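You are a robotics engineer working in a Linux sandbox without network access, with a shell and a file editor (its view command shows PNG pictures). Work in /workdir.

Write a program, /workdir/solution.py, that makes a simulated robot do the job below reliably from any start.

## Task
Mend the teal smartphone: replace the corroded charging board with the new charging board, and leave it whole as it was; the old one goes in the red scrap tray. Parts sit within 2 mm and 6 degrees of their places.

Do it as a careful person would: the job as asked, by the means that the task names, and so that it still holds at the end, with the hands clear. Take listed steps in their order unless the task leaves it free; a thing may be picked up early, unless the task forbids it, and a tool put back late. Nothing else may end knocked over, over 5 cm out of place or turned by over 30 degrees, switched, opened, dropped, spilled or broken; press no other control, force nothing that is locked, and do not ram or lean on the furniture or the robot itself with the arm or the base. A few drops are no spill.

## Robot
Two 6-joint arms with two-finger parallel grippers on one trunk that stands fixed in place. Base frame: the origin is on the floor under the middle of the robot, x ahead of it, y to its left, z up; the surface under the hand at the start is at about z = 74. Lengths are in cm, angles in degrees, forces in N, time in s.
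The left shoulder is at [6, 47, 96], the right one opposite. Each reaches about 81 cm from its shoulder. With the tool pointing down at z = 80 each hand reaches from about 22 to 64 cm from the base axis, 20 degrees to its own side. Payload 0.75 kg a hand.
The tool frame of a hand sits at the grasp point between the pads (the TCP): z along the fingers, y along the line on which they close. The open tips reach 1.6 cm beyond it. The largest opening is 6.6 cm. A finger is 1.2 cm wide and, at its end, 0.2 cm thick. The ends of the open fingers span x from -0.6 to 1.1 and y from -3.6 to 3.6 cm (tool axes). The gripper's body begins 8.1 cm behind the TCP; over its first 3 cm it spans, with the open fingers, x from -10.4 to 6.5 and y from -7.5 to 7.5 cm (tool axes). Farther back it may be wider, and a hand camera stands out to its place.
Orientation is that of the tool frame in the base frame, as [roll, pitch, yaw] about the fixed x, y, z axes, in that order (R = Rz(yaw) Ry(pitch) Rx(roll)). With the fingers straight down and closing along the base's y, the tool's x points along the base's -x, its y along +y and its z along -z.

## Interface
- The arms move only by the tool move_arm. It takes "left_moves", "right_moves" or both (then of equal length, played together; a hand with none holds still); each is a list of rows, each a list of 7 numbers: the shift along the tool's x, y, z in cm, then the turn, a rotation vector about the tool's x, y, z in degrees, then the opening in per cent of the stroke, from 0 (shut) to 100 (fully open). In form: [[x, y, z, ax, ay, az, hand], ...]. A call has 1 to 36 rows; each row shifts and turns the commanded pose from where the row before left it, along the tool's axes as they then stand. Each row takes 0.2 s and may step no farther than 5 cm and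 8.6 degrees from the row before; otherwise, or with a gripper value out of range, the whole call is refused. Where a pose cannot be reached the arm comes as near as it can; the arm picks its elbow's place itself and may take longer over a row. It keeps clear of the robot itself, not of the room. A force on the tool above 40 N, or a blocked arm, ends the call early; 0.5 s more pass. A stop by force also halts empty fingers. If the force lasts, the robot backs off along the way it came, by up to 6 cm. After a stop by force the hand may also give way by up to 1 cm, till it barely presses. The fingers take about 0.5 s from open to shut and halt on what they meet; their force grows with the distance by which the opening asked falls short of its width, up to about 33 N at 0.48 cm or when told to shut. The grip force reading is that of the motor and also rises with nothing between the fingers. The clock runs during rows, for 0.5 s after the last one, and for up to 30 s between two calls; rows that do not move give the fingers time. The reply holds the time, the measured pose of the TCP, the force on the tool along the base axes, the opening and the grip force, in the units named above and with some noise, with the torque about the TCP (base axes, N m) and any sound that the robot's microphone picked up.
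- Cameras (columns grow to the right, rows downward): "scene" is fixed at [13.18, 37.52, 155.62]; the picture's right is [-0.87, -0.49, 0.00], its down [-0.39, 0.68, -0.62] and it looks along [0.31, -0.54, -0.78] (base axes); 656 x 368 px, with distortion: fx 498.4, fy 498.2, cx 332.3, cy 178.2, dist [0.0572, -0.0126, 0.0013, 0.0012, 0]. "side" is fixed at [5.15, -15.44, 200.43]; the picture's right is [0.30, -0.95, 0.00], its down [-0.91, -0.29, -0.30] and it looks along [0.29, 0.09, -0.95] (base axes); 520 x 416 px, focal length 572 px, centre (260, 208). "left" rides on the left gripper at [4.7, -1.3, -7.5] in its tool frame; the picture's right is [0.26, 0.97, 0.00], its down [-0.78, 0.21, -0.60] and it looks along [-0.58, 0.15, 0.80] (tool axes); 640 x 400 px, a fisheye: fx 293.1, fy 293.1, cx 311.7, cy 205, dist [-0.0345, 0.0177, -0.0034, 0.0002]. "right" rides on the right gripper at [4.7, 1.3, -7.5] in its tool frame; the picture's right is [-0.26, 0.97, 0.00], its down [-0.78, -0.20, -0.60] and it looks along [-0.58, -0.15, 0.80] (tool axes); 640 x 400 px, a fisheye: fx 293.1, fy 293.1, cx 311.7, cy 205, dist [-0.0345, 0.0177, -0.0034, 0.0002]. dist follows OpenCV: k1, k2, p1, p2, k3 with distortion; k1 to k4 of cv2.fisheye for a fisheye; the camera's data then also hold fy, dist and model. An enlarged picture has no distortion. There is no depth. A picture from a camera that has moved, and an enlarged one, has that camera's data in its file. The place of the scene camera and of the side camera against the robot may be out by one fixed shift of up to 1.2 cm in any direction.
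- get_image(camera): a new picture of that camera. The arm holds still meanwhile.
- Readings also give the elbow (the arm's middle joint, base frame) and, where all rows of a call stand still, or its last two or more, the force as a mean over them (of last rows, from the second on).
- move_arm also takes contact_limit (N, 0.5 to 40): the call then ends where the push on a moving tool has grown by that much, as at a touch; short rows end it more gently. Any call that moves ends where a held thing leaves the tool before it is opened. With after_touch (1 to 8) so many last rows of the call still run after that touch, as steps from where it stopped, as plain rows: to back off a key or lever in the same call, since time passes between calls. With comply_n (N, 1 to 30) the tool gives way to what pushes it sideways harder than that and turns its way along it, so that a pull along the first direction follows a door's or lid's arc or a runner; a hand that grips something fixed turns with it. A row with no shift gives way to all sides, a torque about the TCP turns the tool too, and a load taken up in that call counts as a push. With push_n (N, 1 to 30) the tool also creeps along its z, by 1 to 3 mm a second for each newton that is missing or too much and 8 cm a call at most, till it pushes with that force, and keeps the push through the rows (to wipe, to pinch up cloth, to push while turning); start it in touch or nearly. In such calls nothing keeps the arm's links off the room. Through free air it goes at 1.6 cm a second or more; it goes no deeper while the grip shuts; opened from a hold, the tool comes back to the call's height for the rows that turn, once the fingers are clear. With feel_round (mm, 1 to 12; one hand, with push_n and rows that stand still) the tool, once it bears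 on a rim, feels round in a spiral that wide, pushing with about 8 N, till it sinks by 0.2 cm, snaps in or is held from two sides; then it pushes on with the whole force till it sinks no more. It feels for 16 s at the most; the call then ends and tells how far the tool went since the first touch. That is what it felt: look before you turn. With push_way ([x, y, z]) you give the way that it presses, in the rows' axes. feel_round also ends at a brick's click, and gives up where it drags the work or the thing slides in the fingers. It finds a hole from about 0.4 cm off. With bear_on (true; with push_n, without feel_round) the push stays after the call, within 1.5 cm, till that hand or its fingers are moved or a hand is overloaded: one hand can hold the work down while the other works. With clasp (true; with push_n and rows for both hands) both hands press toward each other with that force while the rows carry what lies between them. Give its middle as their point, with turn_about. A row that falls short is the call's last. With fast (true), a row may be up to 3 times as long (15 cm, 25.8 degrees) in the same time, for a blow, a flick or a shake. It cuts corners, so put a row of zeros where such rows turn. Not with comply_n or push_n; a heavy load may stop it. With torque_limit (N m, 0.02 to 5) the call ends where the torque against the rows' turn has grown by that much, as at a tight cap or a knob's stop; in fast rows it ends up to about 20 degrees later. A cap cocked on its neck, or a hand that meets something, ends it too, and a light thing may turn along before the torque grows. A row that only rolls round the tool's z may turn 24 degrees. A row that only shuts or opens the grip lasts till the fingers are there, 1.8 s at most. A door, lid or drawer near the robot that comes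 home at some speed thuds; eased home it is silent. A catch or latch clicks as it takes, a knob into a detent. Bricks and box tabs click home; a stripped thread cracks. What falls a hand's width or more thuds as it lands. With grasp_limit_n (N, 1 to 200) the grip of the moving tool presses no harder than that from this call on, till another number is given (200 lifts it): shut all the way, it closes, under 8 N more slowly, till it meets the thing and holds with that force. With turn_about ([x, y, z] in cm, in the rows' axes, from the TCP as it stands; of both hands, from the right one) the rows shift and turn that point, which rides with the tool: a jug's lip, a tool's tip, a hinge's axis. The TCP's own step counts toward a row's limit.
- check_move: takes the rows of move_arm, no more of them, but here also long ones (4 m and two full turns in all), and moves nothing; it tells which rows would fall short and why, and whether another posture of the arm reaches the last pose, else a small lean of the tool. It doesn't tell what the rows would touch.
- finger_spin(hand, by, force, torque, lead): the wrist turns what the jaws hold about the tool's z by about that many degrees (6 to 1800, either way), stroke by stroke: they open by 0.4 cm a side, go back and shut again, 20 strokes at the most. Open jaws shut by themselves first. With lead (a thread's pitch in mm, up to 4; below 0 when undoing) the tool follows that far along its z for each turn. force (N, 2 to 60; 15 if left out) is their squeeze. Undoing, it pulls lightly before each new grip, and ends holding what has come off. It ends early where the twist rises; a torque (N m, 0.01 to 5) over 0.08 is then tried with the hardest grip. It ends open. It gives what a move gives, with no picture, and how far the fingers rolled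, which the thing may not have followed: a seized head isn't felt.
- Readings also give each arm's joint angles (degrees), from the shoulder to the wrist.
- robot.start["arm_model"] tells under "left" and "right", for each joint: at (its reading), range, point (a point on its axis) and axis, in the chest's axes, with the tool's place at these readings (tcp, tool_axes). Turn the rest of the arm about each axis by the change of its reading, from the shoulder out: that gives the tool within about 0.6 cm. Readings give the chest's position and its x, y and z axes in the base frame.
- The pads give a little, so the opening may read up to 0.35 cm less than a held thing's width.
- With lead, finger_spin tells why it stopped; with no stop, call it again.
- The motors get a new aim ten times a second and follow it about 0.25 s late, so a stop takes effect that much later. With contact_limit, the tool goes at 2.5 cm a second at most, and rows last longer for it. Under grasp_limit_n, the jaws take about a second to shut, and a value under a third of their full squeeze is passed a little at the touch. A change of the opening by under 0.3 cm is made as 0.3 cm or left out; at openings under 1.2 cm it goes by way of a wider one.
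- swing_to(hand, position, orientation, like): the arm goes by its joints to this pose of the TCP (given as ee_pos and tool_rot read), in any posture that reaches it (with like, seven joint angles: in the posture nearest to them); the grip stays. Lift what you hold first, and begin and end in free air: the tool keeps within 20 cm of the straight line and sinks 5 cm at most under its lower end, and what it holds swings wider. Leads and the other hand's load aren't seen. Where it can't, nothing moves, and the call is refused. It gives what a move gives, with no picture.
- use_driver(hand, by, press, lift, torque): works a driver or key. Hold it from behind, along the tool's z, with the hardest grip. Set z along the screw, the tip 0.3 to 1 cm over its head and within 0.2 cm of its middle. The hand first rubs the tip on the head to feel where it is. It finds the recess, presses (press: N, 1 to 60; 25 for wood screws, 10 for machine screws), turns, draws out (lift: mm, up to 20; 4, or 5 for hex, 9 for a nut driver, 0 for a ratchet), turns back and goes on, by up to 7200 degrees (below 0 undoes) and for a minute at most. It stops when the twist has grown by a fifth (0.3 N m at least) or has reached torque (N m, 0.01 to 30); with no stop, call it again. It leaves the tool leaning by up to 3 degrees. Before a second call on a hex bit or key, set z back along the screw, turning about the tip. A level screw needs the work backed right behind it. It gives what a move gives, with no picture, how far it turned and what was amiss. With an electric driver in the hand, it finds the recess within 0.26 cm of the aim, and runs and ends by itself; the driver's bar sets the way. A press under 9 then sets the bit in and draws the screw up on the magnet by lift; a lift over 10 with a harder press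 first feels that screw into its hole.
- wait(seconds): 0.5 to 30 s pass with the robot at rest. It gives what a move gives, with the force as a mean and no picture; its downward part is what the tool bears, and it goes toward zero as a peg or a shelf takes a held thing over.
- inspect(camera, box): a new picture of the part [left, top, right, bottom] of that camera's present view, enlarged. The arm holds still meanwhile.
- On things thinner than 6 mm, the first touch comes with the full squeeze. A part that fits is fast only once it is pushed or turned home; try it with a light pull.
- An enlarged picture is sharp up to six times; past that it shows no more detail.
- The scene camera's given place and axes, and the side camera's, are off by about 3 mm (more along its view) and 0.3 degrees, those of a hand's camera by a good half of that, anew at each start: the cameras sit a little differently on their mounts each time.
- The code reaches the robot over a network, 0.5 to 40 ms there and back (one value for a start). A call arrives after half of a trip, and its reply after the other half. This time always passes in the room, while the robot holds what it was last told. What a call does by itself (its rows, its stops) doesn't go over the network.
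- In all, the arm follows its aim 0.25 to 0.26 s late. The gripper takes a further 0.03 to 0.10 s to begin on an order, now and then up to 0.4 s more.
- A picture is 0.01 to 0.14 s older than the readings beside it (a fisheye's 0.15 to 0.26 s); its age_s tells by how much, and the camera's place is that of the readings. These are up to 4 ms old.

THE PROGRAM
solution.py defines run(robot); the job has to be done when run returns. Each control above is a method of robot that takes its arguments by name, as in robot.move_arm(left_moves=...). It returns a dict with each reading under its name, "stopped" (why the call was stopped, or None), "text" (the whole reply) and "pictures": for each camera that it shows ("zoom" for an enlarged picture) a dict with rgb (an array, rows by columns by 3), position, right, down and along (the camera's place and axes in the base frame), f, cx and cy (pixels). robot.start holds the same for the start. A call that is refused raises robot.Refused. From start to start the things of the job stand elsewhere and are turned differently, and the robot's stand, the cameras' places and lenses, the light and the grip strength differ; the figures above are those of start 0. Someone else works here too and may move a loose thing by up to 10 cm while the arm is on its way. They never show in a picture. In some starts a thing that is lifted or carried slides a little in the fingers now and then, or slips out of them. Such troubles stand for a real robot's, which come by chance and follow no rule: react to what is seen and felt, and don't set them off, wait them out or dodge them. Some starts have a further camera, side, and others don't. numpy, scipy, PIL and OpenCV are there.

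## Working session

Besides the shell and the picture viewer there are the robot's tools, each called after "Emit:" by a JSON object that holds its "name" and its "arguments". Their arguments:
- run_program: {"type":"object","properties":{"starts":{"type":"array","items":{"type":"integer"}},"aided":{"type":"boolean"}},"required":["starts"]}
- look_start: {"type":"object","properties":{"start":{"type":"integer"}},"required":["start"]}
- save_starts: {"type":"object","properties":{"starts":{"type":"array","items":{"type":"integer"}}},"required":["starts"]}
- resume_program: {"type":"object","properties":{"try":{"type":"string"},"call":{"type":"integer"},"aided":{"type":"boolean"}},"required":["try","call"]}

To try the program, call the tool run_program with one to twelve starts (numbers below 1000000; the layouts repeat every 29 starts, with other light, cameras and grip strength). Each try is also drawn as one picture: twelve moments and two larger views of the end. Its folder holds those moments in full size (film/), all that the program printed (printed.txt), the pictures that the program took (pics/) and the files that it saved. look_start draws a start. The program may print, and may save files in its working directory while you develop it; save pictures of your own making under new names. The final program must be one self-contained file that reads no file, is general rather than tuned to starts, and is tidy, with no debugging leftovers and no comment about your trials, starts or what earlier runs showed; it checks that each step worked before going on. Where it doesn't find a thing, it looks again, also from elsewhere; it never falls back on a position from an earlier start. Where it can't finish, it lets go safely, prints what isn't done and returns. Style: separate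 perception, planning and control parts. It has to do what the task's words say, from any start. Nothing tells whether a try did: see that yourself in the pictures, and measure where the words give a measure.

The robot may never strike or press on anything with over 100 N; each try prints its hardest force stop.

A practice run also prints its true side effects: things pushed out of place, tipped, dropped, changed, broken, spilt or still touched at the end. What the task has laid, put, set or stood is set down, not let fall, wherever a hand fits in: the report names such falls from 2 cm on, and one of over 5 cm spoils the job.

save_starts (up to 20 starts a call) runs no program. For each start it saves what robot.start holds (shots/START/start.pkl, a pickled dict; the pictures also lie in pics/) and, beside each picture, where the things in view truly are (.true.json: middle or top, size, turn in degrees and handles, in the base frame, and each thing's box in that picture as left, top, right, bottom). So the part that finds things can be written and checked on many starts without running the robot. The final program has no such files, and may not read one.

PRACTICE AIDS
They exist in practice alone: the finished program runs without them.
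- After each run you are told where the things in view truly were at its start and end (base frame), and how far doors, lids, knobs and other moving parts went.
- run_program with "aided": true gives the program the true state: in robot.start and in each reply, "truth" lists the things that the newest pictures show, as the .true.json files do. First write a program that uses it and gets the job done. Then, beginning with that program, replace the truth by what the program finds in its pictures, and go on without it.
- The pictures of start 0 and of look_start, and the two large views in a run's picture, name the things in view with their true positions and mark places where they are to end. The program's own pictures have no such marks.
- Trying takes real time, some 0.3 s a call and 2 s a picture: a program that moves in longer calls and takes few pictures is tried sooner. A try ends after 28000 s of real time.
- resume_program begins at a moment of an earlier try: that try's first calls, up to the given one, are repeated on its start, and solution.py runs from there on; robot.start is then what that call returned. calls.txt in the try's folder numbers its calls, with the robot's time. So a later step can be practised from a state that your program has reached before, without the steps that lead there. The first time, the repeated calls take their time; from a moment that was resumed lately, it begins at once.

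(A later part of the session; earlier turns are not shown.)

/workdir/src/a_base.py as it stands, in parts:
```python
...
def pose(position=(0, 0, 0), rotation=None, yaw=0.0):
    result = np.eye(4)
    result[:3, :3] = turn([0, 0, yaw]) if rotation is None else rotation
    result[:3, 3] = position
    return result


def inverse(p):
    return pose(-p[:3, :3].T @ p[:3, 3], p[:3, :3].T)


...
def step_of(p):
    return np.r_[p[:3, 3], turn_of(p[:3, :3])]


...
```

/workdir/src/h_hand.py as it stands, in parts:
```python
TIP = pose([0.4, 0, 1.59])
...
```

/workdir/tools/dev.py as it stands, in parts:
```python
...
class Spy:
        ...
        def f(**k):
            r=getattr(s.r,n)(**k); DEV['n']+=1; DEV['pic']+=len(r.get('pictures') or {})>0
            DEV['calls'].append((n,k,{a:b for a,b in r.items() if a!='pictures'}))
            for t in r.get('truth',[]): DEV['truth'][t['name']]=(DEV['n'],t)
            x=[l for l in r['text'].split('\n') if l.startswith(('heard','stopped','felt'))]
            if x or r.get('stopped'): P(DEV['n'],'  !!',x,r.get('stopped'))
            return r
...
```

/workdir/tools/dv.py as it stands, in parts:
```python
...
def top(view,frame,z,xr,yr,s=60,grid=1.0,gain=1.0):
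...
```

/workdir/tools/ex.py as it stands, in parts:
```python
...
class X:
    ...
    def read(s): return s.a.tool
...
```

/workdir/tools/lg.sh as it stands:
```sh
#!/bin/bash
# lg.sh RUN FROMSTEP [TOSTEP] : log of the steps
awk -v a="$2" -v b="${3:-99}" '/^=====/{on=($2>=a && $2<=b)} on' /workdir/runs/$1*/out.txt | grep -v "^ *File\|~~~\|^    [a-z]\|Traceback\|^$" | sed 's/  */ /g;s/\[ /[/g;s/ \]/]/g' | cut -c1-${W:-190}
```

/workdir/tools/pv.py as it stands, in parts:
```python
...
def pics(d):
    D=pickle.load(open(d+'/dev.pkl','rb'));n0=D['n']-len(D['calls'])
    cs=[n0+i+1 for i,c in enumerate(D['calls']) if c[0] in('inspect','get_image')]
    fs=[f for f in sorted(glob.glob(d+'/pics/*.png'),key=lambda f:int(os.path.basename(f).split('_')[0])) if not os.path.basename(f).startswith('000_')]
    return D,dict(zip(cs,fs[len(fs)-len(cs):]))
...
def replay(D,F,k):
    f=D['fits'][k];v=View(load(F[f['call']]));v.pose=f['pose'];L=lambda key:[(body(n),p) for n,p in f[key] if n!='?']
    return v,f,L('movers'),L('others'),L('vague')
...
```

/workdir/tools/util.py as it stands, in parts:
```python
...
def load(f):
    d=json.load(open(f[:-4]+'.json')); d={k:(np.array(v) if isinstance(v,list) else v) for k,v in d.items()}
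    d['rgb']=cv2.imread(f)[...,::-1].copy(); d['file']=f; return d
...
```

View /workdir/view/a.png

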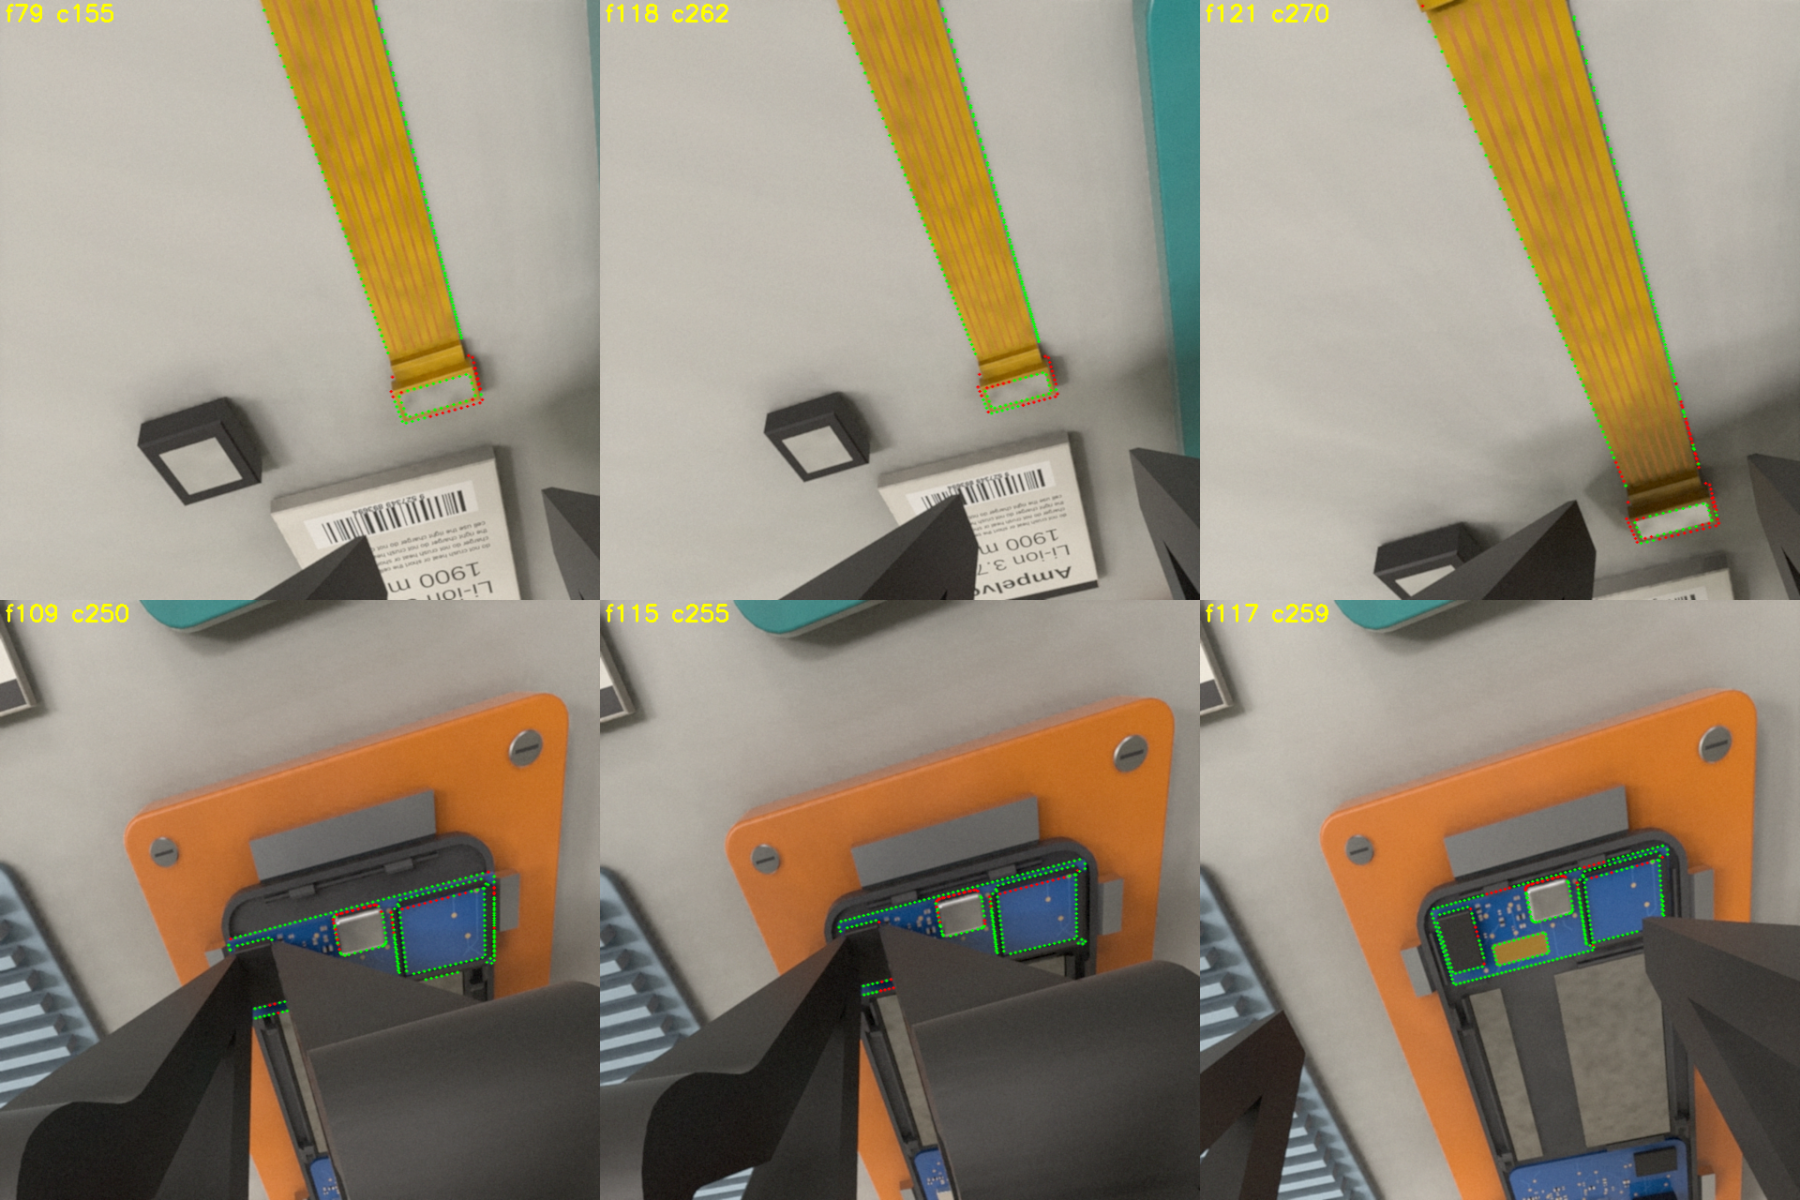

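```bash
cd /workdir && tools/lg.sh 022_start1 8 | tail -14; echo; tools/lg.sh 022_start2 5; echo;  tools/lg.sh 022_start4 5 | grep -v "fit#.* [01]\.[7-9]\| 1\.00/" | grep -v "pick\|lift"; cat >> tools/pv.py <<'EOF'
EOF
python3 - <<'EOF'
import pickle
for r,c in(('022_start1',205),('022_start2',100)):
    D=pickle.load(open(f'/workdir/runs/{r}/dev.pkl','rb'))
    print([(i,f['call'],f['movers'][0][0]) for i,f in enumerate(D['fits']) if f['call']>c])
EOF
```

```text
201 grip | l tip [-5.99 10.53 -0.11] F [-12. 9. 6.] gap 0.62 off [0.8 -0.4]
202 lift 0.45 | l tip [-6.09 10.56 0.26] F [8. -8. -9.] gap 0.62 off [-1.7 0.]
203 lift 1.0 | l tip [-6.04 10.52 0.75] F [8. -8. -9.] gap 0.62 off [-1.7 0.1]
207 fit#95 HOLDER r0.3 0.55/457 [-0.04 0.03 -0.02] [-0.1 0.1 -0.] 0.2s
207 fit#96 FRAME r0.1 0.70/147 [-0.01 -0. -0.] [-0. -0. 0.] 0.1s
207 fit#97 NEW_BOARD r0.4 0.73/175 [0.1 -0.16 0.] [0.2 0.1 0.4] 0.1s
207 seat new board [0.01 -0.02 1.3] 0.03 [0.15 0.16 -0.07 0.17 -0.53 0.4] | l tip [-5.33 -1.89 1.86] F [-14. 19. 4.] gap 0.62 off [0.6 -0.9]
210 fit#98 HOLDER r0.3 0.57/451 [-0.05 0.09 0.01] [0.2 0.3 -0.] 0.2s
210 fit#99 FRAME r0.1 0.75/146 [-0. 0. 0.] [-0. -0. -0.] 0.1s
210 fit#100 NEW_BOARD r0.1 0.70/175 [-0. -0.01 0.] [0.2 0.1 0.] 0.0s
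210 seat new board [0.01 -0.03 0.74] 0.04 [0.15 0.16 -0.08 0.39 -0.63 0.43] | l tip [-5.33 -1.89 1.3] F [-9. 11. -3.] gap 0.62 off [-1.1 -0.3]
215 fit#101 HOLDER r0.3 0.55/403 [0.07 -0.09 0.01] [-0.4 -0.3 -0.] 0.2s
<run_path>.Trouble: the holder is not to be seen
 T new -5.1,0.1,0.8 y0 t1 z0.6

===== 5 take out the battery call 96 real 211 cpu 28
99 fit#64 BATTERY r0.4 0.84/277 [-0. 0.01 0.01] [-0.2 0.1 -0.1] 0.1s
103 fit#66 BATTERY r0.1 0.86/268 [0.01 0. -0.] [0. 0.1 -0.] 0.0s
103 pick battery 0.76 [0.06 -0.06 -0.87] | r tip [-0.94 -0.05 1.56] F [7. 12. -4.] gap 5.2 off [-1.5 0.7]
106 fit#68 BATTERY r0.1 0.84/268 [0.01 -0. -0.] [-0. 0. -0.] 0.0s
106 pick battery 0.76 [-0.1 0.04 -0.82] | r tip [-0.78 0.05 1.51] F [8. 13. 1.] gap 5.2 off [-0.5 0.5]
109 fit#70 BATTERY r0.1 0.88/266 [0.01 -0. -0.] [0. 0. -0.] 0.0s
109 pick battery 0.0 [0.05 0.07 0.03] | r tip [-0.92 0.08 0.67] F [14. 23. -4.] gap 5.16 off [-1.2 0.6]
110 grip | r tip [-0.98 -0.02 0.67] F [14. 23. 0.] gap 4.64 off [-1.1 0.3]
<run_path>.Trouble: the fingers did not close on the battery
 T cable -0.9,-0.8,0.5 y0 t0 z0.3

===== 5 take out the battery call 104 real 223 cpu 28
121 grip | r tip [-0.95 0.1 0.7] F [8. 8. -1.] gap 4.27 off [-2. 0.6]
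128 set battery | r tip [-12.53 -16.52 -1.21] F [1. 1. 9.] gap 4.27 off [0.9 0.4]
132 lies battery [-12.45 -16.5 -1.22] 0.76 0.89
 T battery -12.3,-16.4,-1.2 y1 t0 z-1.4
===== 6 take out the link cable call 132 real 261 cpu 29
150 grip | r tip [2.73 -0.74 0.56] F [13. 12. 0.] gap 1.29 off [-1.9 0.6]
151 !! ['heard: pop'] None
156 set link cable | r tip [-9.76 -22.46 -1.12] F [-7. -5. 15.] gap 1.29 off [1.3 0.1]
160 lies link cable [-13.62 -22.38 -0.89] 0.52 0.75
 T cable -13.3,-22.4,-1.2 y1 t0 z-1.4
===== 7 put the corroded board in the scrap tray call 160 real 299 cpu 31
163 fit#80 HOLDER r0.7 0.69/765 [-0.02 -0.01 0.11] [-0.3 -0.5 0.3] 0.3s
171 grip | r tip [-5.22 -2.04 0.47] F [-7. -8. 4.] gap 0.63 off [0.3 0.6]
180 set corroded board | r tip [-13.49 7.31 -0.87] F [-3. -7. 9.] gap 0.63 off [0.6 0.6]
184 lies corroded board [-13.3 9.41 -0.72] 0.36 0.36
 T old -13.5,9.5,-0.8 y0 t0 z-1.0
===== 8 fit the new board call 184 real 332 cpu 32
<run_path>.Trouble: there is no room on the bench for the new board
[(95, 207, 'HOLDER'), (96, 207, 'FRAME'), (97, 207, 'NEW_BOARD'), (98, 210, 'HOLDER'), (99, 210, 'FRAME'), (100, 210, 'NEW_BOARD'), (101, 215, 'HOLDER'), (102, 215, 'HOLDER')]
[(65, 103, 'HOLDER'), (66, 103, 'BATTERY'), (67, 106, 'HOLDER'), (68, 106, 'BATTERY'), (69, 109, 'HOLDER'), (70, 109, 'BATTERY')]
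```

```bash
cd /workdir && python3 tools/pv.py 022_start2 f66 f70 && cp view/a.png /tmp/x.png && python3 tools/pv.py 022_start1 f95 f101 && python3 - <<'EOF'
import cv2,numpy as np
a=cv2.imread('/tmp/x.png');b=cv2.imread('/workdir/view/a.png');cv2.imwrite('/workdir/view/a.png',np.r_[a,b])
EOF
```

```text
(no output)
```

View /workdir/view/a.png

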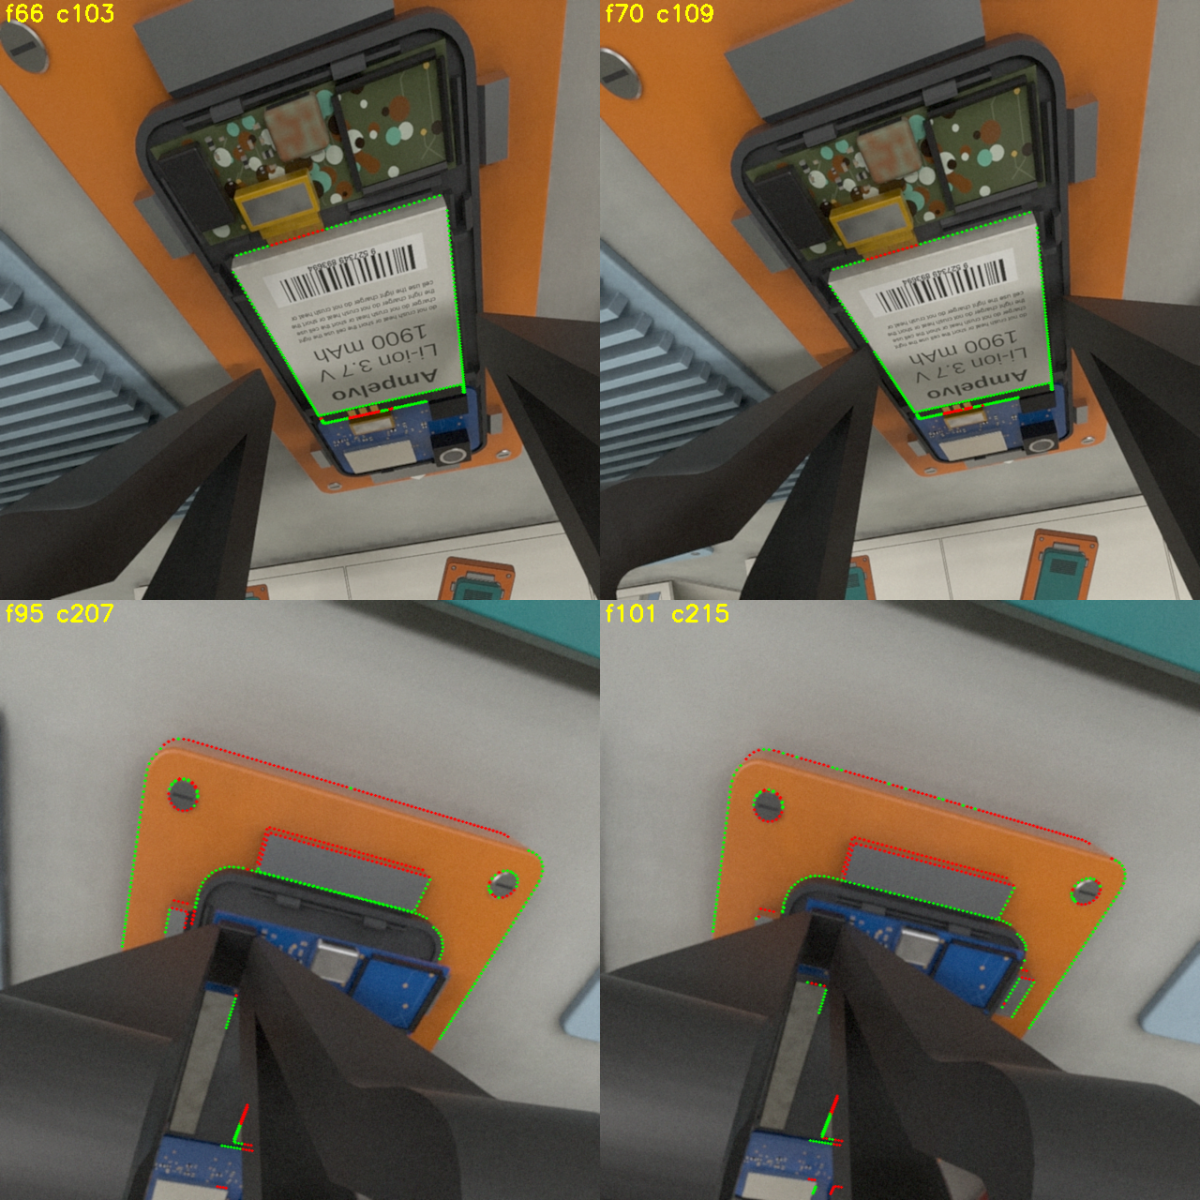

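```bash
cd /workdir && cat > /tmp/g1.py <<'EOF'
import sys;sys.argv=sys.argv[:1]
exec(open('/workdir/tools/pv.py').read())
ims=[]
for r,c0,c1 in(('022_start5',131,137),('022_start4',133,140)):
    d='/workdir/runs/'+r;D,F=pics(d)
    ks=[i for i,f in enumerate(D['fits']) if c0<=f['call']<=c1 and f['movers'][0][0]=='HOLDER'];print(ks)
    v,f,mv,ot,vg=replay(D,F,ks[0]);cam=inverse(f['motion'])@v.pose
    ims.append(top(v,inverse(cam),0.55,(-6.6,3.5),(-3.2,3.2),s=110,gain=2.0))
cv2.imwrite('/workdir/view/a.png',np.concatenate(ims,0))
EOF
python3 /tmp/g1.py
```

```text
[75, 76]
[74, 75]
```

View /workdir/view/a.png

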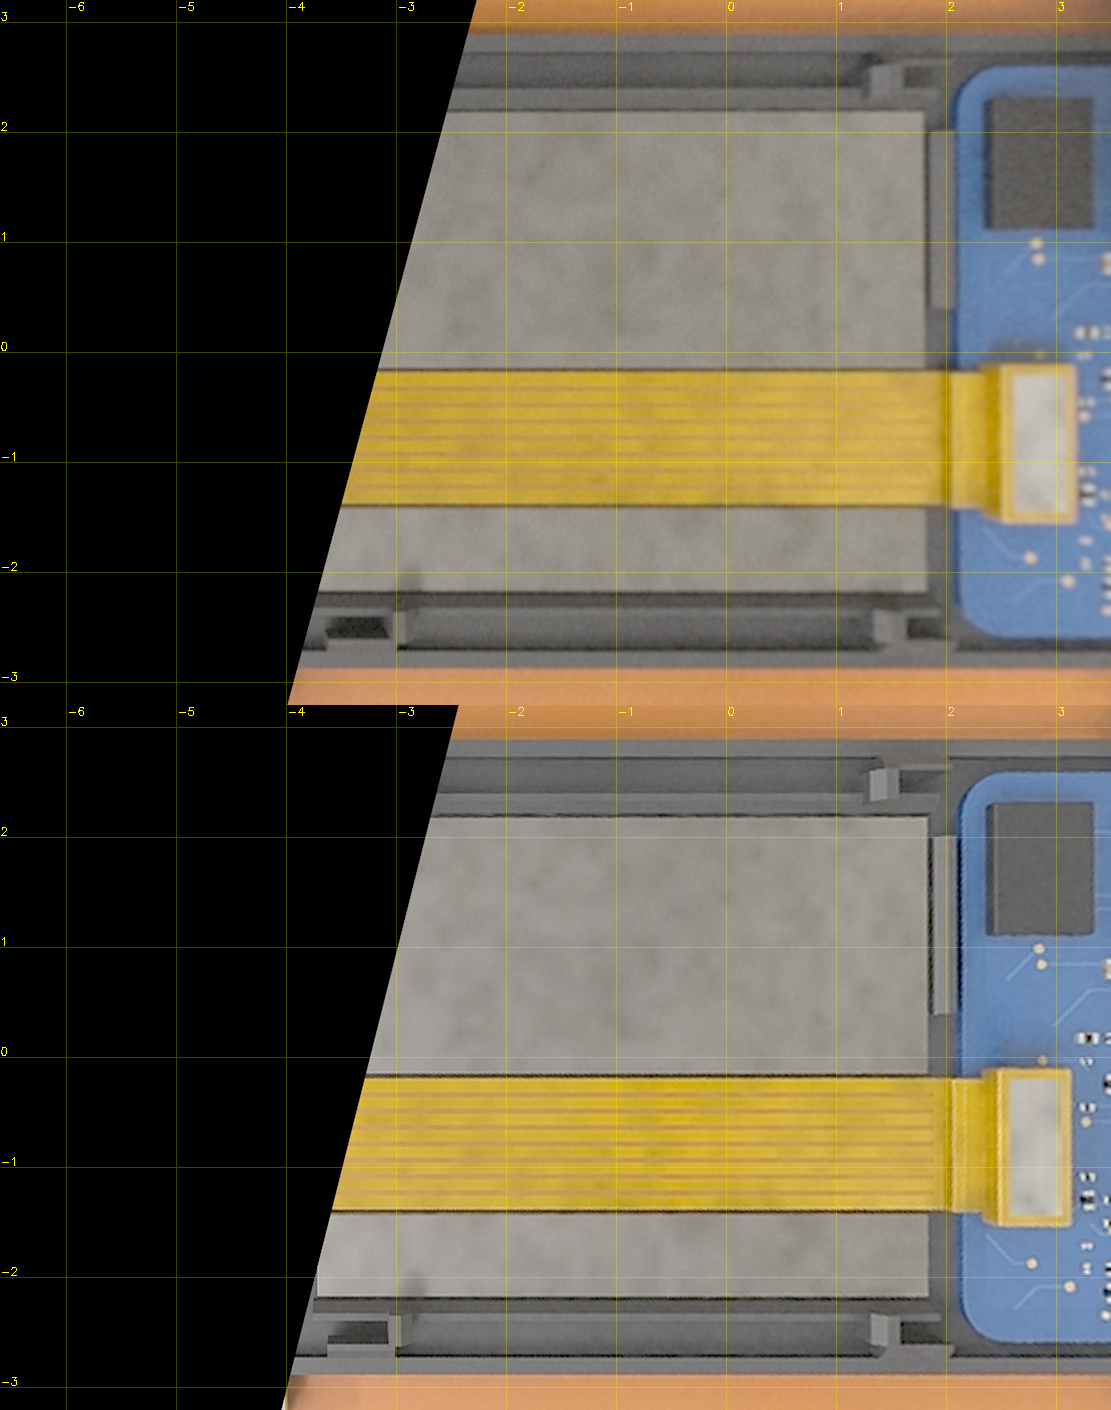

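```bash
cd /workdir && cat > /tmp/g2.py <<'EOF'
import sys;sys.argv=sys.argv[:1]
exec(open('/workdir/tools/pv.py').read())
D=pickle.load(open('runs/022_start5/dev.pkl','rb'))
def rd(r,side): return pose(r[side+'_ee_pos'],Rotation.from_euler('xyz',r[side+'_tool_rot'],degrees=True).as_matrix())
for c in (119,144,151,152,168,254,269,271):
    r=D['calls'][c-1][2];T=rd(r,'right')@TIP;print(c,T[:3,3]-[48.8,-4.5,75.4],r['right_tool_rot'],r['right_force'])
for k in (79,118,119,120,121):
    f=D['fits'][k];print(k,f['call'],step_of(inverse(f['pivot'])@f['motion']@f['pivot']),(f['motion']@f['pivot'])[:3,3],f['support'])
D=pickle.load(open('runs/022_start2/dev.pkl','rb'));print(D['calls'][109][2]['right_tool_rot'])
D=pickle.load(open('runs/022_start4/dev.pkl','rb'));print(D['calls'][120][2]['right_tool_rot'])
EOF
python3 /tmp/g2.py
```

```text
119 [-1.103 -0.257  0.771] [177.1, 8.4, 179.2] [19.0, 20.3, -0.4]
144 [ 2.555 -1.195  0.585] [176.8, 17.0, 177.6] [-5.5, -6.4, 2.3]
151 [-17.664  -6.473  -1.073] [175.6, 17.3, 177.0] [-0.1, 1.4, 10.3]
152 [-17.694  -6.367  -1.102] [175.4, 17.3, 177.2] [0.2, 4.8, 10.5]
168 [-5.407 -1.942  0.829] [176.7, -2.2, 178.0] [0.4, 0.7, 1.9]
254 [-5.39  -1.994  1.109] [177.1, -2.3, 178.1] [-10.2, -11.5, 2.6]
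269 [-18.138  -6.479  -0.893] [175.8, 17.5, 176.8] [-2.5, -5.1, -1.7]
271 [-18.141  -6.489  -0.883] [175.8, 17.4, 176.5] [-3.7, -4.6, -2.4]
79 155 [-0.229  0.028  0.277 -0.14   0.103 -0.416] [-21.395  -6.076  -0.848] 0.8534031413612565
118 262 [-0.169 -0.381 -0.339 -0.024  0.312 -0.197] [-21.565  -6.452  -1.193] 0.8725490196078431
119 265 [ 0.11   0.087 -0.023 -0.004 -0.015 -0.169] [-21.454  -6.365  -1.215] 0.8114035087719298
120 267 [ 0.01  -0.017 -0.004 -0.017  0.005  0.034] [-21.445  -6.383  -1.219] 0.8545454545454545
121 270 [ 0.038  0.05  -0.012 -0.01  -0.017 -0.076] [-21.407  -6.333  -1.23 ] 0.7543103448275862
[-177.7, 23.0, -177.3]
[-178.6, -2.7, 178.7]
```

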